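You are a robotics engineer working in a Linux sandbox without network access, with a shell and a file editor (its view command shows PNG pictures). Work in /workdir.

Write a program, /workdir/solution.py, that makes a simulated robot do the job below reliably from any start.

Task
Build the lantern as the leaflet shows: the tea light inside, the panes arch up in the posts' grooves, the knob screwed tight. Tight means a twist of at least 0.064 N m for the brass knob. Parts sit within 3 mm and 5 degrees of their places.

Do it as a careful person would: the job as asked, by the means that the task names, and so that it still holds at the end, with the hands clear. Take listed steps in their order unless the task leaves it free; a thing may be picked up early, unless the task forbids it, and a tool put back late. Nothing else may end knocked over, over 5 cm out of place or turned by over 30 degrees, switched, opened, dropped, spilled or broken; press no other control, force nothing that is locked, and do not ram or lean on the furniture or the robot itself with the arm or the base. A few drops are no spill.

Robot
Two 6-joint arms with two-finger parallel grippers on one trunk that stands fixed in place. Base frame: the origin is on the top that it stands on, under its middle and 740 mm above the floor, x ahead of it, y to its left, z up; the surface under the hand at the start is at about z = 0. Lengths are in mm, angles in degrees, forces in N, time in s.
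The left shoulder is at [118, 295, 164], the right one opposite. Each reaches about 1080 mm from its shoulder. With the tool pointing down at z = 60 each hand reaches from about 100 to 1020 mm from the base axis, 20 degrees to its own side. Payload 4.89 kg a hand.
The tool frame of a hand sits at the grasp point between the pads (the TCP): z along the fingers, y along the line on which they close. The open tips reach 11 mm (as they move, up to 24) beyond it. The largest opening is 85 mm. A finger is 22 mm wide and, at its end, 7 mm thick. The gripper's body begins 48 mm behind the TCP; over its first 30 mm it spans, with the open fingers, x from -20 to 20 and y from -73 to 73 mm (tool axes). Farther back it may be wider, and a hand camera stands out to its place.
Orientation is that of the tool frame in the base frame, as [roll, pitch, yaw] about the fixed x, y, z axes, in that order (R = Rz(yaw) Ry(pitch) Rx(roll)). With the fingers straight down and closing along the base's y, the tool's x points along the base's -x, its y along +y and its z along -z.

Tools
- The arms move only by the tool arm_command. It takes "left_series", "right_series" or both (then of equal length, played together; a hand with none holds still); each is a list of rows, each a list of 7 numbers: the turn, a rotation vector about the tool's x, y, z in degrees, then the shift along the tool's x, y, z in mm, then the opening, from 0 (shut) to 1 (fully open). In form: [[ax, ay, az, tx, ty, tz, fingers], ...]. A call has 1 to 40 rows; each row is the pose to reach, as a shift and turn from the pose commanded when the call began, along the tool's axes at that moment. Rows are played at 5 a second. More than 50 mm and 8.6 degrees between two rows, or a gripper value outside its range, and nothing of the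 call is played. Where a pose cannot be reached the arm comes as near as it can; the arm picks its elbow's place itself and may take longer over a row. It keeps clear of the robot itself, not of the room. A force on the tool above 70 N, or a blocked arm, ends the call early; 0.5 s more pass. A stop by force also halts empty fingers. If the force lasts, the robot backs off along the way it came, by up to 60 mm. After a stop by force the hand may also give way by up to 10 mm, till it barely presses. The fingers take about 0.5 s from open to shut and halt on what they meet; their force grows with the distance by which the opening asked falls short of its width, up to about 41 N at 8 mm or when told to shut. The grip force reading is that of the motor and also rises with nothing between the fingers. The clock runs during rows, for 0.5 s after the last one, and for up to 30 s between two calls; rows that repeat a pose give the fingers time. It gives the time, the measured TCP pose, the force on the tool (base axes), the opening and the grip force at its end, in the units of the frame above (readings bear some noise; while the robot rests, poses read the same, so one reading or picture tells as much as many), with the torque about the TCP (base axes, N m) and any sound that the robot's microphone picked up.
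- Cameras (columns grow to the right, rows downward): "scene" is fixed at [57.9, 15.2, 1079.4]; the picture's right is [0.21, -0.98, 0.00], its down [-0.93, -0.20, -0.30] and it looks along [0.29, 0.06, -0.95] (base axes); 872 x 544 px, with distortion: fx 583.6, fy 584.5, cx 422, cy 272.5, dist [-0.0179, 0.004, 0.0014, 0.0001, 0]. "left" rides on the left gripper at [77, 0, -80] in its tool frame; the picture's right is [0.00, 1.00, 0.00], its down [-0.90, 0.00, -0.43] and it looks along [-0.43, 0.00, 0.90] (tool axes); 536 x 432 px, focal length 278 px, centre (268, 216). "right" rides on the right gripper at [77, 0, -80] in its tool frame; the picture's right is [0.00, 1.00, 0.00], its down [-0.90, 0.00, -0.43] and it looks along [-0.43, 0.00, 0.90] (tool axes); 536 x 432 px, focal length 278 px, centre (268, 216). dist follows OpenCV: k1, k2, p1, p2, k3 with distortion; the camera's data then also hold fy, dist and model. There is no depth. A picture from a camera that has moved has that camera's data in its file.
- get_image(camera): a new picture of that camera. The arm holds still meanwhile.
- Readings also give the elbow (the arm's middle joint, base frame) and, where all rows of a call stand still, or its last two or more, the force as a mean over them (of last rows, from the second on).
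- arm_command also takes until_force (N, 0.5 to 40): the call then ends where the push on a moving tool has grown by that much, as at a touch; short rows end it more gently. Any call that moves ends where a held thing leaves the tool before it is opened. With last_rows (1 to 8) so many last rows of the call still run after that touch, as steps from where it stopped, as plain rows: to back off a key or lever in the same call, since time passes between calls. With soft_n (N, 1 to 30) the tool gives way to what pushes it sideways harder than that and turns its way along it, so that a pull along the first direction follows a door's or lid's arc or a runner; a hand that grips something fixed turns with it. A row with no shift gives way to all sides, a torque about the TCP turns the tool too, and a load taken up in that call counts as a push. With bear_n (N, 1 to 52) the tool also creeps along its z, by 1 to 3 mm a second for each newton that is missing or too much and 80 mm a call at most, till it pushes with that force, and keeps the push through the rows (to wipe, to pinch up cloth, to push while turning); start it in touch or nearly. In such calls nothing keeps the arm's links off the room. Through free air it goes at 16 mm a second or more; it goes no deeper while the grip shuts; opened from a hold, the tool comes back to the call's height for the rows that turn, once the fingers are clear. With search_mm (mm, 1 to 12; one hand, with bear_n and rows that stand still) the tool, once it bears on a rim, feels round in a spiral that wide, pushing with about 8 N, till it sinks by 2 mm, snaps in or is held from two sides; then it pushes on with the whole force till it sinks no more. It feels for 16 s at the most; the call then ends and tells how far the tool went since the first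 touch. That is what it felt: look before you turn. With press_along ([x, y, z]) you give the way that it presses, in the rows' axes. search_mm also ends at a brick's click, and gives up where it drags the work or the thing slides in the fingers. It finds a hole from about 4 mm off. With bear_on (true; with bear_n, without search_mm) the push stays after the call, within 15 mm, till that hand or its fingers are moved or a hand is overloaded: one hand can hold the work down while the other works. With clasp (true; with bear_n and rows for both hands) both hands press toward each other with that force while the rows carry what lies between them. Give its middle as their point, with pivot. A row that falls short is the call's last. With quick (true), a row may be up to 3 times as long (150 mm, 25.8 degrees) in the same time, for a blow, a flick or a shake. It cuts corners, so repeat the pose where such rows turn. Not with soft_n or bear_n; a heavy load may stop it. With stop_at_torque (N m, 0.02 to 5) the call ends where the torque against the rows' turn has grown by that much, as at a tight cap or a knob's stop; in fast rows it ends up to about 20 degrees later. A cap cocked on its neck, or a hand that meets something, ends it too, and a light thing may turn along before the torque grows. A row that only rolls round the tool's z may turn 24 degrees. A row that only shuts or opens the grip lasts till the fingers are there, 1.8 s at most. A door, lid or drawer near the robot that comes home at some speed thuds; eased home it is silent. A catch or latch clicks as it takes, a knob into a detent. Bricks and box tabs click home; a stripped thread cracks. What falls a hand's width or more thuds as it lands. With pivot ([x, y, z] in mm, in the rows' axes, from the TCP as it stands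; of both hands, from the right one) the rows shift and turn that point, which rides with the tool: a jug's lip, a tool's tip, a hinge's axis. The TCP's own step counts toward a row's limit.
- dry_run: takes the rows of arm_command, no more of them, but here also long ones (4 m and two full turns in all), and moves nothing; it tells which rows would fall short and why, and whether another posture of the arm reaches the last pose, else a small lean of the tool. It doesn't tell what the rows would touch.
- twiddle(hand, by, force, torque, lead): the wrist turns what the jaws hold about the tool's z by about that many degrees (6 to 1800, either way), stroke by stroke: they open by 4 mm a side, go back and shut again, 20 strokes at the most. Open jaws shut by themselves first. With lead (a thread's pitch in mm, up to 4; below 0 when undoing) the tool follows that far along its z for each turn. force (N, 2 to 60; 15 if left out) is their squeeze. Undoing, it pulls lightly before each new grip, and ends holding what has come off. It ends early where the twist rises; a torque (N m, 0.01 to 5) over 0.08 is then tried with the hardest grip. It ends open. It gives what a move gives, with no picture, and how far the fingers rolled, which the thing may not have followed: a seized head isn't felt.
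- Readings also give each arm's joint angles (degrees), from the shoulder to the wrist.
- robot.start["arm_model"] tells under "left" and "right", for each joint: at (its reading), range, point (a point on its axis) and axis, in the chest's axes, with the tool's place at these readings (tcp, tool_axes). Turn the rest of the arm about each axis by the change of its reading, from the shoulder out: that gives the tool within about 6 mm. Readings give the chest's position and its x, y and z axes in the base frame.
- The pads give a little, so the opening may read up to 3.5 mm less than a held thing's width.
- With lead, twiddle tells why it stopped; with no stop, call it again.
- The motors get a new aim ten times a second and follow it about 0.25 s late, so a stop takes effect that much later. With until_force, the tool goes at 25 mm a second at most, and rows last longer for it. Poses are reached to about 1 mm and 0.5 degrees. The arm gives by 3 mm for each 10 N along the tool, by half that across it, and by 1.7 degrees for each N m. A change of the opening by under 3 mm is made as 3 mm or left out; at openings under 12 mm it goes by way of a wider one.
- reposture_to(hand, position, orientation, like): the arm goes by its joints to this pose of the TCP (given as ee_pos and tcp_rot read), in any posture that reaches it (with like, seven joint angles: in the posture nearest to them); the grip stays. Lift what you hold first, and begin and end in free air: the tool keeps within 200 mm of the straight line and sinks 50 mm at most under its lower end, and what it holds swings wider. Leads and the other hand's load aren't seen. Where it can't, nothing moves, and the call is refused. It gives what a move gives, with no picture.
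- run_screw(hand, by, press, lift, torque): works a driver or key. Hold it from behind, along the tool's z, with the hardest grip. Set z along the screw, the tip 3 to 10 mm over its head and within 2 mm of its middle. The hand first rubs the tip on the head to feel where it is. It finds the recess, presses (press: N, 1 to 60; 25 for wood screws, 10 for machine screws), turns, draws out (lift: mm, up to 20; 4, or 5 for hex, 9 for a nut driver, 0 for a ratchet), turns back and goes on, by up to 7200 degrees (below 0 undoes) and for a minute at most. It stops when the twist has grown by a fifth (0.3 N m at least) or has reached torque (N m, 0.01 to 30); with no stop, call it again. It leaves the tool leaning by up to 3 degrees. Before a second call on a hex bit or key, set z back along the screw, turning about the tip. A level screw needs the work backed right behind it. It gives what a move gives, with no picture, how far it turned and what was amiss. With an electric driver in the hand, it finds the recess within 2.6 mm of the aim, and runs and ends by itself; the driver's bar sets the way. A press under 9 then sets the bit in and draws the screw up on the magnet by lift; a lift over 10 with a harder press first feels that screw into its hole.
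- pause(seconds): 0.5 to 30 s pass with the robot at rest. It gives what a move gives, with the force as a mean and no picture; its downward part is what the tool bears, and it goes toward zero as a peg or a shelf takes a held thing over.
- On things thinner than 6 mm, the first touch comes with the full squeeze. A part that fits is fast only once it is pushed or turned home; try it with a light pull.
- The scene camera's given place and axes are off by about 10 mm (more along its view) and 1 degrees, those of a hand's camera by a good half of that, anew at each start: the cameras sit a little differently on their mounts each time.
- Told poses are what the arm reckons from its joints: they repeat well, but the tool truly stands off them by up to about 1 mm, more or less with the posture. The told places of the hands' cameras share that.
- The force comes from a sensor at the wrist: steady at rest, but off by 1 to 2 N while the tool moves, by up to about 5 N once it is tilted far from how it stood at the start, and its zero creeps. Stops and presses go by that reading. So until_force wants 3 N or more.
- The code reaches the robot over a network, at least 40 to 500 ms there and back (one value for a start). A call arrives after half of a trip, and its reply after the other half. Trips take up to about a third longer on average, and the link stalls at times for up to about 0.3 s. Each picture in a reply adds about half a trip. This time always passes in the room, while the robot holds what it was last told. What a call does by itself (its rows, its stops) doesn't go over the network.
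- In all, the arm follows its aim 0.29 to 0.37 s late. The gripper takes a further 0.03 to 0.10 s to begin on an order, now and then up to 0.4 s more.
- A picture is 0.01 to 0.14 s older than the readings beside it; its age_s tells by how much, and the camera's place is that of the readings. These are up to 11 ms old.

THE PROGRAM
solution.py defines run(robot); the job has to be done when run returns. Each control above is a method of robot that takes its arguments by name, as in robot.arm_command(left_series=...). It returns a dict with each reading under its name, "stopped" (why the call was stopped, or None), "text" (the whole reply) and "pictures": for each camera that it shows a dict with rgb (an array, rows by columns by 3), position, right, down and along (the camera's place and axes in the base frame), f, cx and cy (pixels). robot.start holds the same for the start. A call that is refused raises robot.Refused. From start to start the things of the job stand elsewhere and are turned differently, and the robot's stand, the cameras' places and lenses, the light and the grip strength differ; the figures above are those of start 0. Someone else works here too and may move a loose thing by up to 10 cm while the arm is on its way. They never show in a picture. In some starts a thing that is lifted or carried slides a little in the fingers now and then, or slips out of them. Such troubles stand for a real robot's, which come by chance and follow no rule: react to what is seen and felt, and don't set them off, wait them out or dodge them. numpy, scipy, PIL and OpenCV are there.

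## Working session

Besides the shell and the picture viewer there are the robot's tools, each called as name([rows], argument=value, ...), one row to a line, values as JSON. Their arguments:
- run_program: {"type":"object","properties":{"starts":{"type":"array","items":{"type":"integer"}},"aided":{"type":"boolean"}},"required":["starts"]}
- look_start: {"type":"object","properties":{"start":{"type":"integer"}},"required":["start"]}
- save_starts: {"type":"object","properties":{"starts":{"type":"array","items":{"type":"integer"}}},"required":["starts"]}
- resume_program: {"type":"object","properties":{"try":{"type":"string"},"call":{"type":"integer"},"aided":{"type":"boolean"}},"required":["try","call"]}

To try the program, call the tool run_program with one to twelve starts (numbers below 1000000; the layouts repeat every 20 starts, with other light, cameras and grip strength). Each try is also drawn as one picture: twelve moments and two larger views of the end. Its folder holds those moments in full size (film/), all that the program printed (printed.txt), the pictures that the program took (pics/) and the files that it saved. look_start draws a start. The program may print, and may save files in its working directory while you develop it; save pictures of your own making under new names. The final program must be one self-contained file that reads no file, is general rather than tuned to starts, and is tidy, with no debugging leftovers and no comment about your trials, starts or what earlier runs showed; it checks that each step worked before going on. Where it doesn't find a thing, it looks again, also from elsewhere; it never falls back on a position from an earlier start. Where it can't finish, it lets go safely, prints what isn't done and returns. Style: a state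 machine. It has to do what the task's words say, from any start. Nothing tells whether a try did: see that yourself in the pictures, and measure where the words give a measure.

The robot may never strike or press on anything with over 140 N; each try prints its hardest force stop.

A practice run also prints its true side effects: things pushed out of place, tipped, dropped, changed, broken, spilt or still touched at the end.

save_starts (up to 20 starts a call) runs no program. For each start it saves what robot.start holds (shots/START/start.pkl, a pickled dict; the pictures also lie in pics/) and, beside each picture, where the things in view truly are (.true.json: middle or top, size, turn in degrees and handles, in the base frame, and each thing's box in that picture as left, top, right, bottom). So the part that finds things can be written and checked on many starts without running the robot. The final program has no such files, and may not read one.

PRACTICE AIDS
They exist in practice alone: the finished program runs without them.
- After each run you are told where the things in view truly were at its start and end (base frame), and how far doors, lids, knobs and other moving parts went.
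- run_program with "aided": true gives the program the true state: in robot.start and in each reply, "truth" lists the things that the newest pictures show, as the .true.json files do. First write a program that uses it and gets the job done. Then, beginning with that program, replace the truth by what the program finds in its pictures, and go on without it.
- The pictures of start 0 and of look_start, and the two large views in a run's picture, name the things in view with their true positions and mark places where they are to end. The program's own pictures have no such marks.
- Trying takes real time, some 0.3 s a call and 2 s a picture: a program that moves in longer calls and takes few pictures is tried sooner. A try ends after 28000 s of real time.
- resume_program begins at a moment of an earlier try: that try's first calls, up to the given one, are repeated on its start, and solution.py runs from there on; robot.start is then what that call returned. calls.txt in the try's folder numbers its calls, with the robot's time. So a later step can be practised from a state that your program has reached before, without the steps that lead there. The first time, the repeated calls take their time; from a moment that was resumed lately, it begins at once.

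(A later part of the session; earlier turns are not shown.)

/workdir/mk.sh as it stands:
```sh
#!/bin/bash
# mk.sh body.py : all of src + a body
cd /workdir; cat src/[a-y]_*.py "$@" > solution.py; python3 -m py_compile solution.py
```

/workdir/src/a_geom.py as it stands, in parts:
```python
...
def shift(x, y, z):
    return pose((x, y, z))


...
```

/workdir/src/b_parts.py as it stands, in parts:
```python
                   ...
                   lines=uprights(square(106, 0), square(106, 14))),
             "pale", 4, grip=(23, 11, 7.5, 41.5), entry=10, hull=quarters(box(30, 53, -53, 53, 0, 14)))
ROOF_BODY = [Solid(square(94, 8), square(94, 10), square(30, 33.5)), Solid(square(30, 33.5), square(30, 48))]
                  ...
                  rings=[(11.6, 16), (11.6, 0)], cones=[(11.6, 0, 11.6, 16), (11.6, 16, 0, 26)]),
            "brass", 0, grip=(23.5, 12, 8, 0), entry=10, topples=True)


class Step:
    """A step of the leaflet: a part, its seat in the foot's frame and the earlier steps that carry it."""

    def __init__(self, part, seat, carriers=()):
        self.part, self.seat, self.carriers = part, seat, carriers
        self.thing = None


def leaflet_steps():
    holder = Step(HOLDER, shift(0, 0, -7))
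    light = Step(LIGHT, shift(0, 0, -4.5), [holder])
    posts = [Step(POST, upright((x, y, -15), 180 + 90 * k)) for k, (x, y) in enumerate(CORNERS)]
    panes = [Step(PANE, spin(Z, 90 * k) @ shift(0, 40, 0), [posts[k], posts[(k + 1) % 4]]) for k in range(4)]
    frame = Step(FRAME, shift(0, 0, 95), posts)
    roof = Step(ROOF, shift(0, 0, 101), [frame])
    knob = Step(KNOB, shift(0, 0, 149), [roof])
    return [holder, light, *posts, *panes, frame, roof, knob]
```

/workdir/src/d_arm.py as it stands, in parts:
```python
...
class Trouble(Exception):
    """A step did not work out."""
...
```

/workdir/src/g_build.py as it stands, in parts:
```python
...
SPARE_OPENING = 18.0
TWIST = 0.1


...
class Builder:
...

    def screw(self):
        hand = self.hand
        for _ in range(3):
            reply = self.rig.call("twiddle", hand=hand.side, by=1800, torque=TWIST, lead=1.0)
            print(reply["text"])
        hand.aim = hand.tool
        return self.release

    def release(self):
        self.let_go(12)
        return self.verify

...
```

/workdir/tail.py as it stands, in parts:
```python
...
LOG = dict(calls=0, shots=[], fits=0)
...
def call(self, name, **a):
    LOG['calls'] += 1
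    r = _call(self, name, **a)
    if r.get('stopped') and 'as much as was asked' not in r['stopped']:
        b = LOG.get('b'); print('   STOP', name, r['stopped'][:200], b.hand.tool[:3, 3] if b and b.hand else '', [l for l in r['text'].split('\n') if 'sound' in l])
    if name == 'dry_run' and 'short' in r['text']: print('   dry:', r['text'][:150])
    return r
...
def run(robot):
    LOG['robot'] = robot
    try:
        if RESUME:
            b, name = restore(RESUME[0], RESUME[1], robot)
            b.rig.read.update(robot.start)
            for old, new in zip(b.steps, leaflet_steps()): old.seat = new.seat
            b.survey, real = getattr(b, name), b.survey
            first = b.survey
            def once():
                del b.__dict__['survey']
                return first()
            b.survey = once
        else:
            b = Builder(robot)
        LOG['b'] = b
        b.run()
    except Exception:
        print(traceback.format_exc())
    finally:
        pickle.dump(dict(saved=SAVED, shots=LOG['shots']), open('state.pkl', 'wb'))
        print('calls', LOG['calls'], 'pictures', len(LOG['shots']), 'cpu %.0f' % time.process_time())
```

```bash
cd /workdir && cat show.py dev.py && grep -n 'fit verify' runs/012_start3/printed.txt | cut -c1-150 && ls runs/012_start3 | grep verify | tr '\n' ' '
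```

```text
import sys,cv2,glob,numpy as np
d=sys.argv[1]; ims=[]
for pat in sys.argv[2:]:
    for f in sorted(glob.glob(f'/workdir/runs/{d}/{pat}*.jpg')):
        im=cv2.imread(f)[130:730,236:836]; cv2.putText(im,f.split('/')[-1],(5,20),0,0.6,(0,255,255),2); ims.append(im)
cols=min(3,len(ims)); h,w=ims[0].shape[:2]
out=np.zeros((h*((len(ims)+cols-1)//cols),w*cols,3),np.uint8)
for n,i in enumerate(ims): out[n//cols*h:n//cols*h+h,n%cols*w:n%cols*w+w]=i
cv2.imwrite('/workdir/v/a.png',out)
import glob,pickle,json,sys,time
for f in sorted(glob.glob('/workdir/src/[a-y]_*.py')): exec(compile(open(f).read(),f,'exec'))
np.set_printoptions(precision=2,suppress=True,linewidth=170)
def draw(view,bodies,camera=None,k=2,crop=None,others=(),gamma=0.7,res=True):
    camera=view.camera if camera is None else camera
    im=(255*(view.rgb[:,:,::-1]/255.)**gamma).astype(np.uint8)
    im=cv2.resize(im,None,fx=k,fy=k,interpolation=cv2.INTER_CUBIC)
    al=[]
    for b in bodies:
        rest=list(others)+[(o.shape.solids,o.pose) for o in bodies if o is not b]
        p,uv,n=visible_edges(view,camera,b,rest)
        if not len(p): continue
        off,st=edge_offsets(view,uv,n,2)
        al.append(uv)
        for q,o,s in zip(uv,off,st):
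            c=(0,255,0) if (s>1.5 and abs(o)<0.8) else (0,0,255)
            cv2.circle(im,tuple(np.round(((q+.5)*k-.5)*16).astype(int)),16,c,-1,cv2.LINE_AA,4)
    if crop and al:
        al=np.vstack(al)*k; c=(al.min(0)+al.max(0))/2; w=max((al.max(0)-al.min(0)).max()/2*1.25,30)
        im=cv2.getRectSubPix(im,(int(2*w),int(2*w)),tuple(map(float,c))); im=cv2.resize(im,(crop,crop),interpolation=cv2.INTER_AREA if 2*w>crop else cv2.INTER_CUBIC)
    return im
def sheet(ims,cols,name):
    h=max(i.shape[0] for i in ims); w=max(i.shape[1] for i in ims)
    out=np.zeros((h*((len(ims)+cols-1)//cols),w*cols,3),np.uint8)
    for n,i in enumerate(ims): out[n//cols*h:n//cols*h+i.shape[0],n%cols*w:n%cols*w+i.shape[1]]=i
    cv2.imwrite('/workdir/v/'+name+'.png',out)
def load(path):
    d=pickle.load(open(path,'rb')); st=d['start']; nom={}
    for h in('left','right'):
        T=pose(st[h+'_ee_pos'],Rotation.from_euler('xyz',st[h+'_tcp_rot'],degrees=True).as_matrix())
        nom[h]=inv(T)@View(st['pictures'][h]).camera
    views=[]
    for s in d['shots']:
        v=View(s['pic'],[(finger_solids(w)+HAND_SOLIDS[:1],T) for w,T in zip(s['widths'],s['tools'])])
        v.tag,v.side,v.truth=s['tag'],s['side'],s['truth']
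        if v.side!='scene':
            v.tool=s['tools'][v.side=='right']; v.camera=v.tool@nom[v.side]
        views.append(v)
    return views,st,nom
def tr(st,n): return [t for t in st['truth'] if n in t['name']]
def calib(views,st,nom,verbose=True):
    c=tr(st,'foot')[0]['centre']; out={}
    for h in nom:
        vs=[v for v in views if v.side==h and v.tag=='cal']
        F=Loose(upright((c[0],c[1],29)),(5,5,1,0,0,2),shape=FOOT)
        mount=Loose(np.eye(4),(6,6,9,.6,.6,.5))
        wob=[Loose(np.eye(4),(.3,.3,.3,.05,.05,.05)) for v in vs]
        fit(vs,[F],cameras=[[mount,w] for w in wob],reaches=(16,12,8,5,3,2,2))
        if verbose: print(h,F.x,round(F.support,2),mount.x,mount.spread)
        for v in views:
            if v.side==h: v.camera=v.camera@mount.pose
        out[h]=F.pose
    return out
def shots_of(run):
    d=pickle.load(open(f'/workdir/runs/{run}/state.pkl','rb')); out=[]
    for n,s in enumerate(d['shots']):
        v = View(dict(rgb=s['rgb'], right=s['camera'][:3, 0], down=s['camera'][:3, 1], along=s['camera'][:3, 2], position=s['camera'][:3, 3], f=s['focal'][0], fy=s['focal'][1], cx=s['centre'][0] + .5, cy=s['centre'][1] + .5),
             [(finger_solids(w) + HAND_SOLIDS[:1], T) for w, T in zip(s['widths'], s['tools'])])
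        v.tool, v.n, v.truth, v.side, v.widths = s['tool'], n, s['truth'], s['side'], s['widths']; out.append(v)
    return out
30:     fit verify pic 22 [-0.03 -0.49  0.23  0.16 -0.33 -0.  ] sup 1.00/141 sd [0.28 0.19 0.36 0.47 0.46 1.5 ]
58:     fit verify pic 29 [-0.79  0.46  0.78  0.49  0.71  0.  ] sup 0.98/85 sd [0.3  0.2  0.29 0.32 0.4  1.5 ]
88:     fit verify pic 35 [-0.25 -0.26  0.02 -0.33 -0.12 -0.66] sup 0.95/191 sd [0.51 0.11 0.5  0.06 0.33 0.37]
117:     fit verify pic 41 [-0.66  0.44 -0.64  0.01  0.4  -0.44] sup 0.99/193 sd [0.51 0.12 0.5  0.07 0.3  0.36]
146:     fit verify pic 47 [-0.22  0.52  0.44  0.46 -0.1   0.13] sup 1.00/193 sd [0.1  0.45 0.44 0.26 0.05 0.33]
175:     fit verify pic 53 [-0.04 -0.3   0.16 -0.16 -0.29 -0.22] sup 1.00/193 sd [0.46 0.11 0.46 0.06 0.28 0.34]
207:     fit verify pic 62 [ 0.02 -0.23 -2.13  0.19 -0.79  0.  ] sup 0.99/83 sd [1.5  1.16 0.15 0.64 0.45 0.19]
239:     fit verify pic 71 [-0.   -0.07 -0.64  0.06  0.44  0.25] sup 0.98/84 sd [1.5  1.16 0.18 0.64 0.54 0.15]
271:     fit verify pic 80 [ 0.    0.03 -2.29 -0.03 -0.03 -0.72] sup 1.00/83 sd [1.5  1.16 0.24 0.64 0.59 0.21]
303:     fit verify pic 89 [-0.    0.56  0.01  0.13  1.42  0.04] sup 0.91/90 sd [1.5  0.27 0.2  0.15 0.55 0.17]
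340:     fit verify pic 96 [ 0.29 -0.96  1.05 -0.3  -0.23 -0.58] sup 0.96/288 sd [0.05 0.04 0.11 0.13 0.09 0.05]
368:     fit verify pic 103 [ 0.08  0.3   1.68 -0.02 -0.43 -0.04] sup 0.90/298 sd [0.11 0.05 0.15 0.12 0.11 0.09]
469:     fit verify pic 110 [-0.01  0.46  1.88  0.6   0.56 -0.  ] sup 0.95/116 sd [0.23 0.09 0.45 0.41 0.47 1.5 ]
f022_verify_10.jpg f029_verify_23.jpg f035_verify_33.jpg f041_verify_43.jpg f047_verify_53.jpg f053_verify_63.jpg f061_verify_74.jpg f062_verify_74.jpg f070_verify_85.jpg f071_verify_85.jpg f079_verify_96.jpg f080_verify_96.jpg f088_verify_107.jpg f089_verify_107.jpg f096_verify_120.jpg f103_verify_133.jpg f110_verify_146.jpg 
```

```bash
cd /workdir && python3 -c "
import cv2,numpy as np
ims=[cv2.imread(f'runs/012_start3/{n}.jpg') for n in ('f061_verify_74','f062_verify_74','f088_verify_107','f089_verify_107')]
ims=[cv2.resize(i,None,fx=0.75,fy=0.75) for i in ims]
cv2.imwrite('v/a.png',np.vstack([np.hstack(ims[:2]),np.hstack(ims[2:])]))"
```

```text
(no output)
```

View /workdir/v/a.png

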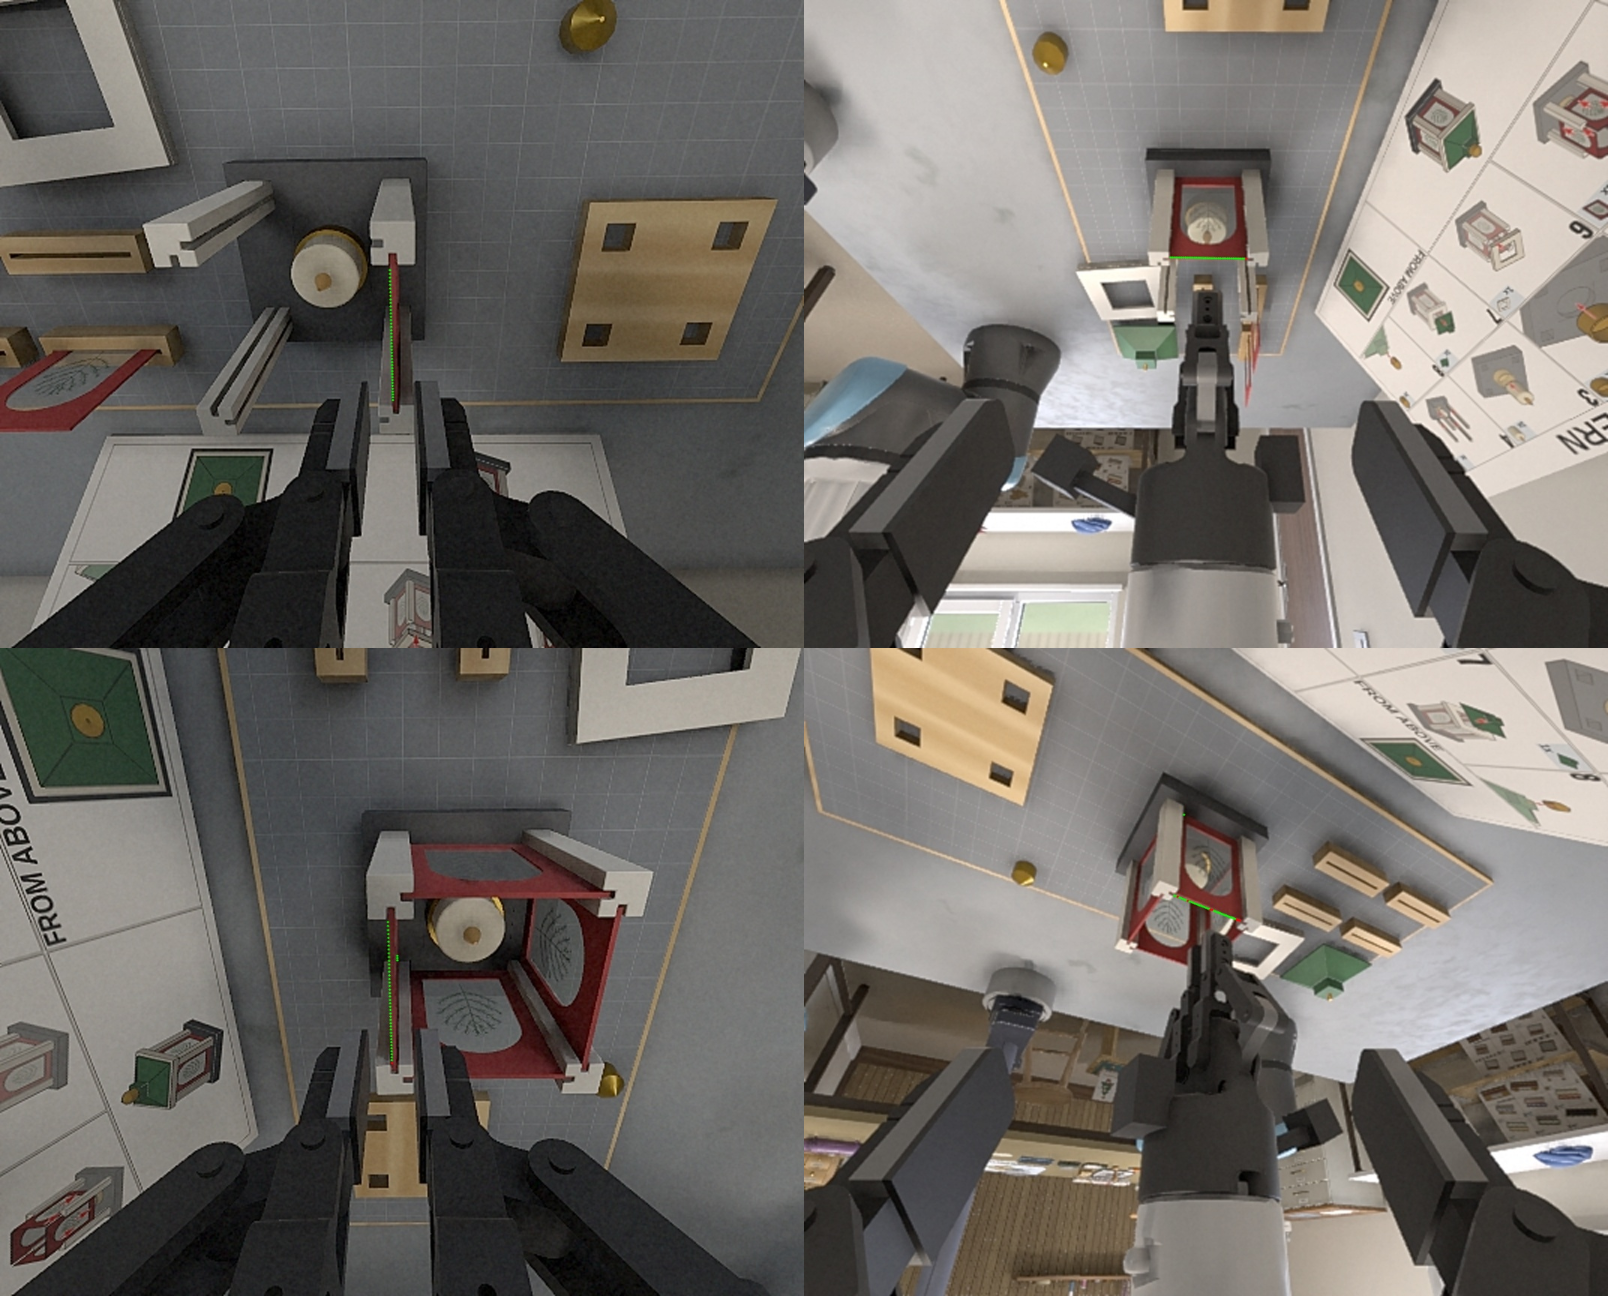

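```bash
cd /workdir && python3 - <<'EOF'
import re
p='src/b_parts.py'; s=open(p).read()
s=s.replace("shift(0, 0, 95), posts","shift(0, 0, 96), posts").replace("shift(0, 0, 101), [frame]","shift(0, 0, 103), [frame]").replace("shift(0, 0, 149), [roof]","shift(0, 0, 151), [roof]")
s=s.replace("grip=(23, 11, 7.5, 41.5), entry=10","grip=(23, 11, 7.5, 41.5), entry=9").replace("grip=(23.5, 12, 8, 0), entry=10","grip=(23.5, 12, 8, 0), entry=8")
s=s.replace("\n\n\n\nclass Step","\n\n\nclass Step")
open(p,'w').write(s)
p='src/g_build.py'; s=open(p).read()
old=s[s.index("    def screw(self):"):s.index("    def release(self):")]
new='''    def screw(self):
        hand, tight = self.hand, 0
        for _ in range(5):
            stopped = self.rig.call("twiddle", hand=hand.side, by=1800, torque=TWIST, lead=PITCH)["stopped"]
            hand.aim = hand.tool
            tight = tight + 1 if stopped and "rose to the torque" in stopped else 0
            if tight == 2:
                return self.release
        raise Trouble("the knob does not get tight")

'''
s=s.replace(old,new).replace("TWIST = 0.1\n","TWIST, PITCH = 0.1, 1.0\n")
open(p,'w').write(s)
p='tail.py'; s=open(p).read()
s=s.replace("    if name == 'dry_run' and","    if name == 'twiddle': print('   twiddle', [l for l in r['text'].split('\\n') if 'rolled' in l or 'strokes' in l or 'sound' in l])\n    if name == 'dry_run' and")
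s=s.replace("        print('calls', LOG['calls']","        for _ in range(40): print()\n        print('calls', LOG['calls']")
open(p,'w').write(s)
EOF
./mk.sh tail.py
```

```text
(no output)
```

run_program(starts=[0,1,5,6,8,9,10,11,12,13], aided=true)

```text
start 0: the program ran to its end; ended at 855 s after 646 calls; force stops 0; side effects: lantern frame is still touched; picture: runs/013_start0/film.png
truly, at the start (base frame, mm): brass candle holder middle [219.0, 208.0, 15.0], turned 39.0 degrees; battery tea light middle [300.0, 185.0, 36.0], turned -15.0 degrees; grooved post middle [375.0, 305.0, 69.0], turned -90.0 degrees; grooved post middle [445.0, 305.0, 69.0], turned 0.0 degrees; grooved post middle [375.0, 235.0, 69.0], turned 0.0 degrees; grooved post middle [445.0, 235.0, 69.0], turned 180.0 degrees; stamped acetate pane middle [448.0, -110.0, 61.0], turned -90.0 degrees; stamped acetate pane middle [378.0, -110.0, 61.0], turned -90.0 degrees; stamped acetate pane middle [448.0, -220.0, 61.0], turned -90.0 degrees; stamped acetate pane middle [378.0, -220.0, 61.0], turned -90.0 degrees; square lantern frame middle [295.0, -90.0, 16.0], turned -90.0 degrees; lantern roof middle [239.0, 48.0, 38.0], turned -22.0 degrees; brass knob middle [217.0, 331.0, 13.0], turned 105.0 degrees; lantern leaflet middle [637.0, -14.0, 133.0], turned -92.0 degrees; lantern foot middle [385.0, 55.0, 19.0], turned -90.0 degrees; lantern board middle [375.0, 55.0, 14.0], turned -90.0 degrees
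truly, at the end (base frame, mm): brass candle holder middle [385.0, 56.0, 32.0], turned -152.0 degrees; battery tea light middle [385.0, 56.0, 52.0], turned -135.0 degrees; grooved post middle [427.0, 13.0, 74.0], turned -90.0 degrees; grooved post middle [342.0, 99.0, 75.0], turned 90.0 degrees; grooved post middle [343.0, 12.0, 75.0], turned 180.0 degrees; grooved post middle [428.0, 94.0, 74.0], turned 0.0 degrees; stamped acetate pane middle [343.0, 53.0, 89.0], turned -92.0 degrees; stamped acetate pane middle [385.0, 97.0, 90.0], turned 177.0 degrees; stamped acetate pane middle [428.0, 54.0, 81.0], turned -91.0 degrees; stamped acetate pane middle [384.0, 12.0, 81.0], turned -179.0 degrees; square lantern frame middle [386.0, 57.0, 148.0], turned -91.0 degrees; lantern roof middle [239.0, 48.0, 38.0], turned -22.0 degrees; brass knob middle [217.0, 331.0, 13.0], turned 105.0 degrees; lantern foot middle [385.0, 55.0, 19.0], turned -90.0 degrees; lantern board middle [375.0, 55.0, 14.0], turned -90.0 degrees; lantern leaflet middle [637.0, -14.0, 133.0], turned -92.0 degrees
 133 [-0.49  0.12  0.06 -0.03 -0.25 -0.01] sup 0.42/96 sd [0.48 0.54 0.36 0.28 0.24 0.74]
     fit check_hold pic 133 [ 0.   -0.    0.02  0.02 -0.   -0.01] sup 0.90/199 sd [0.05 0.04 0.12 0.09 0.09 0.04]
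     fit check_hold pic 133 [ 0.   -0.    0.02  0.02 -0.   -0.01] sup 0.90/199 sd [0.05 0.04 0.12 0.09 0.09 0.04]
insert frame (0, 0) above 9.9 [-0.5 -0.9  1.4]
insert frame (0.8, 0) above 9.7 [-0.4 -1.1  0.7]
insert frame (-0.8, 0) above 9.7 [-0.7 -1.   0.9]
     true-held [-0.51 -0.43  0.02] tilt 0 vs 0.1 w 22.8
     fit seat_in pic 134 [ 0.01  0.26  0.28 -0.    0.03 -0.05] sup 0.92/113 sd [0.06 0.23 0.5  0.1  0.09 0.07]
     fit seat_in pic 134 [0. 0. 0. 0. 0. 0.] sup 0.00/0 sd [0.7 0.7 0.4 0.4 0.4 0.8]
     fit seat_in pic 134 [-1.26 -0.64 -0.01  0.02 -0.81 -0.13] sup 0.40/108 sd [0.18 0.43 0.4  0.39 0.13 0.79]
     fit seat_in pic 134 [-0.88 -0.35  0.   -0.29  0.65  0.03] sup 0.25/118 sd [0.3  0.64 0.4  0.37 0.2  0.53]
     fit seat_in pic 134 [-0.55  0.35 -0.01 -0.08 -0.16  0.15] sup 0.34/94 sd [0.42 0.52 0.37 0.27 0.22 0.75]
     fit check_hold pic 134 [ 0.    0.   -0.02  0.01 -0.   -0.  ] sup 0.89/199 sd [0.05 0.04 0.12 0.09 0.09 0.04]
     fit check_hold pic 134 [ 0.    0.   -0.02  0.01  0.   -0.  ] sup 0.89/199 sd [0.05 0.04 0.12 0.09 0.09 0.04]
insert frame (0, 0) above 9.28 [-0.8 -1.   0.6]
insert frame (0.7, 0.7) above 9.61 [-1.  -0.7  1.2]
insert frame (-0.7, -0.7) above 9.63 [-1.  -1.1  1.3]
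     true-held [-1.21 -0.33  0.02] tilt 0 vs 0.2 w 22.8
     fit seat_in pic 135 [-0.03  0.46 -0.06  0.    0.03 -0.04] sup 0.89/114 sd [0.07 0.26 0.54 0.1  0.09 0.07]
     fit seat_in pic 135 [0. 0. 0. 0. 0. 0.] sup 0.00/0 sd [0.7 0.7 0.4 0.4 0.4 0.8]
     fit seat_in pic 135 [-1.04 -0.53 -0.   -0.   -0.89 -0.1 ] sup 0.30/108 sd [0.24 0.56 0.4  0.39 0.15 0.79]
     fit seat_in pic 135 [-0.66 -0.16  0.   -0.22  0.44 -0.44] sup 0.26/121 sd [0.29 0.64 0.4  0.37 0.19 0.51]
     fit seat_in pic 135 [-0.79  0.19  0.12  0.11 -0.19  0.16] sup 0.44/91 sd [0.4  0.51 0.37 0.26 0.21 0.71]
     fit check_hold pic 135 [ 0.01  0.01 -0.03  0.07  0.02 -0.  ] sup 0.90/199 sd [0.05 0.04 0.12 0.09 0.09 0.04]
     fit check_hold pic 135 [ 0.01  0.02 -0.03  0.06  0.01 -0.  ] sup 0.90/199 sd [0.05 0.04 0.12 0.09 0.09 0.04]
insert frame (0, 0) above 9.76 [-0.9 -1.4  1.5]
insert frame (0.7, -0.7) above 9.96 [-1.2 -1.   0.9]
insert frame (-0.7, 0.7) above 9.86 [-0.8 -1.5  1. ]
trouble: the frame does not go in








































calls 646 pictures 136 cpu 80

start 1: the program did not end by itself; ended at 17521 s after 16501 calls; force stops 0; side effects: none; picture: runs/013_start1/film.png
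truly, at the start (base frame, mm): brass candle holder middle [289.0, 258.0, 19.0], turned 63.0 degrees; battery tea light middle [286.0, 22.0, 36.0], turned 119.0 degrees; grooved post middle [375.0, 305.0, 69.0], turned -90.0 degrees; grooved post middle [445.0, 305.0, 69.0], turned 0.0 degrees; grooved post middle [375.0, 235.0, 69.0], turned 0.0 degrees; grooved post middle [445.0, 235.0, 69.0], turned 180.0 degrees; stamped acetate pane middle [448.0, -110.0, 61.0], turned -90.0 degrees; stamped acetate pane middle [378.0, -110.0, 61.0], turned -90.0 degrees; stamped acetate pane middle [448.0, -220.0, 61.0], turned -90.0 degrees; stamped acetate pane middle [378.0, -220.0, 61.0], turned -90.0 degrees; square lantern frame middle [295.0, -90.0, 16.0], turned -90.0 degrees; lantern roof middle [291.0, -231.0, 38.0], turned 14.0 degrees; brass knob middle [220.0, 289.0, 13.0], turned 1.0 degrees; lantern leaflet middle [635.0, 59.0, 133.0], turned -91.0 degrees; lantern foot middle [385.0, 55.0, 19.0], turned -90.0 degrees; lantern board middle [375.0, 55.0, 14.0], turned -90.0 degrees
truly, at the end (base frame, mm): brass candle holder middle [384.0, 55.0, 32.0], turned -87.0 degrees; battery tea light middle [385.0, 56.0, 52.0], turned -121.0 degrees; grooved post middle [427.0, 12.0, 75.0], turned -90.0 degrees; grooved post middle [344.0, 96.0, 74.0], turned 90.0 degrees; grooved post middle [342.0, 15.0, 74.0], turned 180.0 degrees; grooved post middle [425.0, 97.0, 74.0], turned 0.0 degrees; stamped acetate pane middle [343.0, 55.0, 81.0], turned 89.0 degrees; stamped acetate pane middle [384.0, 97.0, 81.0], turned 1.0 degrees; stamped acetate pane middle [425.0, 57.0, 106.0], turned 90.0 degrees; stamped acetate pane middle [386.0, 11.0, 106.0], turned 179.0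 degrees; square lantern frame middle [311.0, -65.0, 16.0], turned -94.0 degrees; lantern roof middle [291.0, -231.0, 38.0], turned 14.0 degrees; brass knob middle [220.0, 289.0, 13.0], turned 1.0 degrees
 call 16330 t=17275 frame right
   at [311.01 -66.22  16.17] lean 0.3 yaw 85.7 [([311.0, -65.0, 16.0], 0, -94.0)]
[find] call 16336 t=17280 frame right
[search] call 16341 t=17286 frame right
   at [311.   -66.42  16.18] lean 0.3 yaw 85.7 [([311.0, -65.0, 16.0], 0, -94.0)]
[find] call 16347 t=17291 frame right
[search] call 16352 t=17298 frame right
   at [311.09 -66.19  16.2 ] lean 0.3 yaw 85.7 [([311.0, -65.0, 16.0], 0, -94.0)]
[find] call 16358 t=17302 frame right
[search] call 16363 t=17309 frame right
   at [311.05 -66.37  16.22] lean 0.3 yaw 85.7 [([311.0, -65.0, 16.0], 0, -94.0)]
[find] call 16369 t=17313 frame right
[search] call 16374 t=17320 frame right
   at [311.04 -66.14  16.18] lean 0.3 yaw 85.7 [([311.0, -65.0, 16.0], 0, -94.0)]
[find] call 16380 t=17324 frame right
[search] call 16385 t=17331 frame right
   at [311.07 -66.13  16.2 ] lean 0.3 yaw 85.7 [([311.0, -65.0, 16.0], 0, -94.0)]
[find] call 16391 t=17336 frame right
[search] call 16396 t=17342 frame right
   cpu 3.9
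   at [310.95 -66.22  16.17] lean 0.3 yaw 85.8 [([311.0, -65.0, 16.0], 0, -94.0)]
[find] call 16402 t=17348 frame right
[search] call 16407 t=17356 frame right
   at [311.02 -66.56  16.19] lean 0.3 yaw 85.7 [([311.0, -65.0, 16.0], 0, -94.0)]
[find] call 16413 t=17361 frame right
[search] call 16418 t=17368 frame right
   at [311.07 -66.33  16.17] lean 0.3 yaw 85.8 [([311.0, -65.0, 16.0], 0, -94.0)]
[find] call 16424 t=17372 frame right
[search] call 16429 t=17379 frame right
   cpu 3.2
   at [310.98 -66.35  16.21] lean 0.3 yaw 85.8 [([311.0, -65.0, 16.0], 0, -94.0)]
[find] call 16435 t=17384 frame right
[search] call 16440 t=17392 frame right
   cpu 3.2
   at [310.92 -66.46  16.16] lean 0.3 yaw 85.8 [([311.0, -65.0, 16.0], 0, -94.0)]
[find] call 16446 t=17397 frame right
[search] call 16451 t=17405 frame right
   cpu 6.3
   at [311.12 -66.42  16.17] lean 0.3 yaw 85.8 [([311.0, -65.0, 16.0], 0, -94.0)]
[find] call 16457 t=17410 frame right
[search] call 16462 t=17422 frame right
   cpu 37.8
   at [311.08 -66.1   16.21] lean 0.4 yaw 85.8 [([311.0, -65.0, 16.0], 0, -94.0)]
[find] call 16468 t=17427 frame right
[search] call 16473 t=17462 frame right
   cpu 86.6
   at [311.07 -66.25  16.17] lean 0.3 yaw 85.8 [([311.0, -65.0, 16.0], 0, -94.0)]
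[find] call 16479 t=17467 frame right
[search] call 16484 t=17502 frame right
   at [310.9  -66.11  16.2 ] lean 0.3 yaw 85.8 [([311.0, -65.0, 16.0], 0, -94.0)]
[find] call 16490 t=17508 frame right
[search] call 16495 t=17514 frame right

start 5: the program ran to its end; ended at 167 s after 123 calls; force stops 0; side effects: lantern post1 is still touched; picture: runs/013_start5/film.png
truly, at the start (base frame, mm): brass candle holder middle [501.0, 272.0, 19.0], turned 145.0 degrees; battery tea light middle [194.0, 297.0, 19.0], turned 84.0 degrees; grooved post middle [375.0, 255.0, 69.0], turned -90.0 degrees; grooved post middle [445.0, 255.0, 69.0], turned 0.0 degrees; grooved post middle [375.0, 185.0, 69.0], turned 0.0 degrees; grooved post middle [445.0, 185.0, 69.0], turned 180.0 degrees; stamped acetate pane middle [448.0, -160.0, 61.0], turned -90.0 degrees; stamped acetate pane middle [378.0, -160.0, 61.0], turned -90.0 degrees; stamped acetate pane middle [448.0, -270.0, 61.0], turned -90.0 degrees; stamped acetate pane middle [378.0, -270.0, 61.0], turned -90.0 degrees; square lantern frame middle [214.0, 68.0, 14.0], turned 7.0 degrees; lantern roof middle [273.0, -181.0, 38.0], turned -101.0 degrees; brass knob middle [210.0, -70.0, 13.0], turned -115.0 degrees; lantern leaflet middle [637.0, -2.0, 133.0], turned -91.0 degrees; lantern foot middle [385.0, 5.0, 19.0], turned -90.0 degrees; lantern board middle [375.0, 5.0, 14.0], turned -90.0 degrees
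truly, at the end (base frame, mm): brass candle holder middle [501.0, 272.0, 19.0], turned 145.0 degrees; battery tea light middle [194.0, 297.0, 19.0], turned 84.0 degrees; grooved post middle [375.0, 255.0, 69.0], turned -90.0 degrees; grooved post middle [445.0, 255.0, 69.0], turned 0.0 degrees; grooved post middle [375.0, 185.0, 69.0], turned 0.0 degrees; grooved post middle [445.0, 185.0, 69.0], turned -180.0 degrees; stamped acetate pane middle [448.0, -160.0, 61.0], turned -90.0 degrees; stamped acetate pane middle [378.0, -160.0, 61.0], turned -90.0 degrees; stamped acetate pane middle [448.0, -270.0, 61.0], turned -90.0 degrees; stamped acetate pane middle [378.0, -270.0, 61.0], turned -90.0 degrees; square lantern frame middle [214.0, 68.0, 14.0], turned 7.0 degrees; lantern roof middle [273.0, -181.0, 38.0], turned -101.0 degrees; brass knob middle [210.0, -70.0, 13.0], turned -115.0 degrees; lantern foot middle [385.0, 5.0, 19.0], turned -90.0 degrees; lantern board middle [375.0, 5.0, 14.0], turned -90.0 degrees; lantern leaflet middle [637.0, -2.0, 133.0], turned -91.0 degrees
[survey] call 0 t=0  
     fit calibrate pic 8 [ 9.12 -3.23  0.2   0.   -0.   -0.1 ] sup 0.95/2494 sd [0.18 0.19 0.56 0.   0.   0.16]
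     mount [ 1.73 -0.06  3.57 -0.57 -0.13 -0.42] [0.37 0.38 0.52 0.06 0.09 0.14]
     fit calibrate pic 15 [ 0.11 -0.06 -0.38  0.   -0.    0.07] sup 0.98/2204 sd [0.18 0.18 0.55 0.   0.   0.15]
     mount [ 5.76 -0.12 19.29  0.02  0.01  0.22] [0.31 0.34 0.51 0.06 0.08 0.14]
   cpu 25.1
[choose] call 51 t=61  right
[find] call 51 t=61 candle holder right
   at [501.31 272.43  19.19] lean 0.1 yaw 0.4 [([501.0, 272.0, 19.0], 0, 145.0)]
[approach] call 59 t=88 candle holder left
[grasp] call 61 t=92 candle holder left
trouble: the fingers met something on the way to the candle holder
[recover] call 63 t=95 candle holder left
[find] call 65 t=98 candle holder left
   at [501.23 272.43  19.23] lean 0.1 yaw 0.0 [([501.0, 272.0, 19.0], 0, 145.0)]
[approach] call 71 t=102 candle holder left
[grasp] call 73 t=106 candle holder left
trouble: the fingers met something on the way to the candle holder
[recover] call 75 t=109 candle holder left
[find] call 77 t=112 candle holder left
   at [501.28 272.38  18.98] lean 0.1 yaw -0.2 [([501.0, 272.0, 19.0], 0, 145.0)]
[approach] call 83 t=117 candle holder left
[grasp] call 85 t=121 candle holder left
trouble: the fingers met something on the way to the candle holder
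[recover] call 87 t=124 candle holder left
[find] call 89 t=127 candle holder left
   at [500.96 272.42  18.86] lean 0.1 yaw -1.3 [([501.0, 272.0, 19.0], 0, 145.0)]
[approach] call 95 t=132 candle holder left
[grasp] call 97 t=136 candle holder left
trouble: the fingers met something on the way to the candle holder
[recover] call 99 t=138 candle holder left
[find] call 101 t=141 candle holder left
   at [501.2  272.04  19.72] lean 0.1 yaw 0.0 [([501.0, 272.0, 19.0], 0, 145.0)]
[approach] call 107 t=146 candle holder left
[grasp] call 109 t=150 candle holder left
trouble: the fingers met something on the way to the candle holder
[recover] call 111 t=153 candle holder left
[find] call 113 t=155 candle holder left
   at [501.23 272.59  18.82] lean 0.1 yaw 0.5 [([501.0, 272.0, 19.0], 0, 145.0)]
[approach] call 119 t=160 candle holder left
[grasp] call 121 t=164 candle holder left
trouble: the fingers met something on the way to the candle holder








































calls 123 pictures 34 cpu 47

start 6: the program did not end by itself; ended at 8774 s after 7452 calls; force stops 0; side effects: none; picture: runs/013_start6/film.png
truly, at the start (base frame, mm): brass candle holder middle [151.0, 187.0, 19.0], turned -69.0 degrees; battery tea light middle [185.0, -4.0, 36.0], turned -66.0 degrees; grooved post middle [275.0, 155.0, 69.0], turned -90.0 degrees; grooved post middle [345.0, 155.0, 69.0], turned 0.0 degrees; grooved post middle [275.0, 85.0, 69.0], turned 0.0 degrees; grooved post middle [345.0, 85.0, 69.0], turned -180.0 degrees; stamped acetate pane middle [349.0, -260.0, 61.0], turned -90.0 degrees; stamped acetate pane middle [279.0, -260.0, 61.0], turned -90.0 degrees; stamped acetate pane middle [351.0, -370.0, 61.0], turned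 -90.0 degrees; stamped acetate pane middle [281.0, -370.0, 61.0], turned -90.0 degrees; square lantern frame middle [196.0, -240.0, 16.0], turned -90.0 degrees; lantern roof middle [193.0, -372.0, 38.0], turned -90.0 degrees; brass knob middle [165.0, -151.0, 22.0], turned -45.0 degrees; lantern leaflet middle [532.0, -82.0, 133.0], turned -90.0 degrees; lantern foot middle [286.0, -95.0, 19.0], turned -90.0 degrees; lantern board middle [276.0, -95.0, 14.0], turned -90.0 degrees
truly, at the end (base frame, mm): brass candle holder middle [285.0, -95.0, 32.0], turned -99.0 degrees; battery tea light middle [284.0, -95.0, 52.0], turned 173.0 degrees; grooved post middle [328.0, -138.0, 75.0], turned -90.0 degrees; grooved post middle [242.0, -52.0, 75.0], turned 90.0 degrees; grooved post middle [242.0, -137.0, 75.0], turned 180.0 degrees; grooved post middle [328.0, -53.0, 75.0], turned 0.0 degrees; stamped acetate pane middle [242.0, -95.0, 99.0], turned 88.0 degrees; stamped acetate pane middle [283.0, -50.0, 97.0], turned 1.0 degrees; stamped acetate pane middle [322.0, -95.0, 81.0], turned 78.0 degrees; stamped acetate pane middle [286.0, -138.0, 97.0], turned -1.0 degrees; square lantern frame middle [196.0, -240.0, 16.0], turned -90.0 degrees; lantern roof middle [193.0, -372.0, 38.0], turned -90.0 degrees; brass knob middle [165.0, -151.0, 22.0], turned -45.0 degrees; lantern leaflet middle [532.0, -82.0, 133.0], turned -90.0 degrees; lantern foot middle [285.0, -95.0, 19.0], turned -90.0 degrees
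, -240.0, 16.0], 0, -90.0)]
[find] call 7269 t=8558 frame right
[search] call 7272 t=8563 frame right
   at [ 195.42 -240.47   16.31] lean 0.2 yaw 90.3 [([196.0, -240.0, 16.0], 0, -90.0)]
[find] call 7291 t=8584 frame right
[search] call 7294 t=8588 frame right
   at [ 197.16 -240.71   15.84] lean 0.1 yaw 0.4 [([196.0, -240.0, 16.0], 0, -90.0)]
[find] call 7300 t=8594 frame right
[search] call 7303 t=8599 frame right
   at [ 197.12 -239.67   15.78] lean 0.1 yaw 0.3 [([196.0, -240.0, 16.0], 0, -90.0)]
[find] call 7309 t=8604 frame right
[search] call 7312 t=8610 frame right
   at [ 197.32 -240.3    15.99] lean 0.1 yaw 0.4 [([196.0, -240.0, 16.0], 0, -90.0)]
[find] call 7318 t=8615 frame right
[search] call 7321 t=8619 frame right
   at [ 197.18 -239.89   15.88] lean 0.1 yaw 0.3 [([196.0, -240.0, 16.0], 0, -90.0)]
[find] call 7327 t=8624 frame right
[search] call 7330 t=8629 frame right
   at [ 197.38 -239.88   15.84] lean 0.1 yaw 0.2 [([196.0, -240.0, 16.0], 0, -90.0)]
[find] call 7336 t=8634 frame right
[search] call 7339 t=8639 frame right
   at [ 195.74 -240.76   16.18] lean 0.3 yaw 0.2 [([196.0, -240.0, 16.0], 0, -90.0)]
[find] call 7358 t=8660 frame right
[search] call 7361 t=8664 frame right
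   at [ 197.26 -238.96   15.65] lean 0.1 yaw 0.3 [([196.0, -240.0, 16.0], 0, -90.0)]
[find] call 7367 t=8669 frame right
[search] call 7370 t=8675 frame right
   at [ 196.44 -240.08   15.89] lean 0.1 yaw 0.2 [([196.0, -240.0, 16.0], 0, -90.0)]
[find] call 7376 t=8680 frame right
[search] call 7379 t=8685 frame right
   at [ 197.06 -239.7    15.73] lean 0.1 yaw 0.3 [([196.0, -240.0, 16.0], 0, -90.0)]
[find] call 7385 t=8690 frame right
[search] call 7388 t=8696 frame right
   at [ 196.83 -239.91   15.85] lean 0.1 yaw 0.4 [([196.0, -240.0, 16.0], 0, -90.0)]
[find] call 7394 t=8701 frame right
[search] call 7397 t=8706 frame right
   at [ 196.65 -240.3    16.11] lean 0.1 yaw 0.2 [([196.0, -240.0, 16.0], 0, -90.0)]
[find] call 7403 t=8711 frame right
[search] call 7406 t=8717 frame right
   at [ 196.91 -240.     15.85] lean 0.0 yaw 0.3 [([196.0, -240.0, 16.0], 0, -90.0)]
[find] call 7412 t=8722 frame right
[search] call 7415 t=8728 frame right
   cpu 6.5
   at [ 195.77 -240.7    16.41] lean 0.3 yaw 90.3 [([196.0, -240.0, 16.0], 0, -90.0)]
[find] call 7434 t=8754 frame right
[search] call 7437 t=8758 frame right
   at [ 197.1  -239.85   16.12] lean 0.1 yaw 0.2 [([196.0, -240.0, 16.0], 0, -90.0)]
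[find] call 7443 t=8763 frame right
[search] call 7446 t=8768 frame right

start 8: the program ran to its end; ended at 737 s after 436 calls; force stops 0; side effects: lantern frame is still touched; picture: runs/013_start8/film.png
truly, at the start (base frame, mm): brass candle holder middle [206.0, 310.0, 10.0], turned -157.0 degrees; battery tea light middle [259.0, 227.0, 36.0], turned -159.0 degrees; grooved post middle [375.0, 305.0, 69.0], turned -90.0 degrees; grooved post middle [445.0, 305.0, 69.0], turned 0.0 degrees; grooved post middle [375.0, 235.0, 69.0], turned 0.0 degrees; grooved post middle [445.0, 235.0, 69.0], turned 180.0 degrees; stamped acetate pane middle [448.0, -110.0, 61.0], turned -90.0 degrees; stamped acetate pane middle [378.0, -110.0, 61.0], turned -90.0 degrees; stamped acetate pane middle [448.0, -220.0, 61.0], turned -90.0 degrees; stamped acetate pane middle [378.0, -220.0, 61.0], turned -90.0 degrees; square lantern frame middle [237.0, -87.0, 16.0], turned 126.0 degrees; lantern roof middle [528.0, -222.0, 36.0], turned -2.0 degrees; brass knob middle [286.0, 94.0, 22.0], turned 33.0 degrees; lantern leaflet middle [641.0, 134.0, 133.0], turned -92.0 degrees; lantern foot middle [385.0, 55.0, 19.0], turned -90.0 degrees; lantern board middle [375.0, 55.0, 14.0], turned -90.0 degrees
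truly, at the end (base frame, mm): brass candle holder middle [384.0, 55.0, 32.0], turned 173.0 degrees; battery tea light middle [384.0, 56.0, 52.0], turned -39.0 degrees; grooved post middle [425.0, 15.0, 74.0], turned -90.0 degrees; grooved post middle [345.0, 95.0, 74.0], turned 90.0 degrees; grooved post middle [345.0, 15.0, 74.0], turned -180.0 degrees; stamped acetate pane middle [345.0, 55.0, 81.0], turned 90.0 degrees; stamped acetate pane middle [384.0, 15.0, 81.0], turned 0.0 degrees; square lantern frame middle [385.0, 54.0, 132.0], turned -90.0 degrees; lantern roof middle [386.0, 55.0, 161.0], turned -90.0 degrees; brass knob middle [286.0, 94.0, 22.0], turned 33.0 degrees; lantern foot middle [385.0, 55.0, 19.0], turned -90.0 degrees; lantern board middle [375.0, 55.0, 14.0], turned -90.0 degrees; lantern leaflet middle [641.0, 134.0, 133.0], turned -92.0 degrees
5 0.07]
     fit check_hold pic 106 [-0.   -0.04 -0.01 -0.05  0.05 -0.  ] sup 0.86/180 sd [0.09 0.12 0.1  0.14 0.15 0.07]
insert roof (0, 0) above -0.21 [ 1.3 -1.   1.4]
[release] call 361 t=590 roof right
   at [384.95  55.   160.93] lean 0.4 yaw 0.1 [([386.0, 55.0, 161.0], 0, -90.0)]
[verify] call 363 t=594 roof right
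     fit seat_in pic 107 [ 0.    0.    0.11 -0.    0.   -0.  ] sup 0.69/16 sd [1.   0.24 0.54 0.1  0.1  0.2 ]
     fit seat_in pic 107 [-0.12 -0.4  -0.12 -0.07  0.11 -0.08] sup 0.65/295 sd [0.06 0.04 0.12 0.31 0.15 0.07]
     fit verify pic 107 [ 0.31  0.09 -0.73  0.2  -0.26  0.13] sup 0.90/267 sd [0.08 0.05 0.14 0.21 0.12 0.08]
seated roof [ 0.31  0.09 -0.73  0.2  -0.26  0.13] 0.8951310861423221
[choose] call 364 t=594 roof right
[find] call 364 t=594 knob right
   cpu 3.6
   at [285.35  94.7   22.16] lean 0.0 yaw 2.2 [([286.0, 94.0, 22.0], 0, 33.0)]
[approach] call 372 t=608 knob left
[grasp] call 374 t=616 knob left
trouble: the fingers met something on the way to the knob
[recover] call 376 t=619 knob left
[find] call 378 t=622 knob left
   cpu 3.7
   at [285.48  94.29  21.6 ] lean 0.0 yaw 0.8 [([286.0, 94.0, 22.0], 0, 33.0)]
[approach] call 384 t=632 knob left
[grasp] call 386 t=640 knob left
trouble: the fingers met something on the way to the knob
[recover] call 388 t=643 knob left
[find] call 390 t=646 knob left
   cpu 3.4
   at [285.55  94.4   21.7 ] lean 0.1 yaw -0.0 [([286.0, 94.0, 22.0], 0, 33.0)]
[approach] call 396 t=656 knob left
[grasp] call 398 t=664 knob left
trouble: the fingers met something on the way to the knob
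[recover] call 400 t=667 knob left
[find] call 402 t=670 knob left
   cpu 3.4
   at [285.21  94.72  22.31] lean 0.0 yaw -0.0 [([286.0, 94.0, 22.0], 0, 33.0)]
[approach] call 408 t=680 knob left
[grasp] call 410 t=687 knob left
trouble: the fingers met something on the way to the knob
[recover] call 412 t=690 knob left
[find] call 414 t=693 knob left
   cpu 3.2
   at [285.3   94.44  21.7 ] lean 0.0 yaw -0.2 [([286.0, 94.0, 22.0], 0, 33.0)]
[approach] call 420 t=703 knob left
[grasp] call 422 t=710 knob left
trouble: the fingers met something on the way to the knob
[recover] call 424 t=713 knob left
[find] call 426 t=716 knob left
   cpu 3.3
   at [285.3   94.47  21.97] lean 0.0 yaw 1.9 [([286.0, 94.0, 22.0], 0, 33.0)]
[approach] call 432 t=726 knob left
[grasp] call 434 t=733 knob left
trouble: the fingers met something on the way to the knob








































calls 436 pictures 126 cpu 93

start 9: the program ran to its end; ended at 765 s after 422 calls; force stops 0; side effects: none; picture: runs/013_start9/film.png
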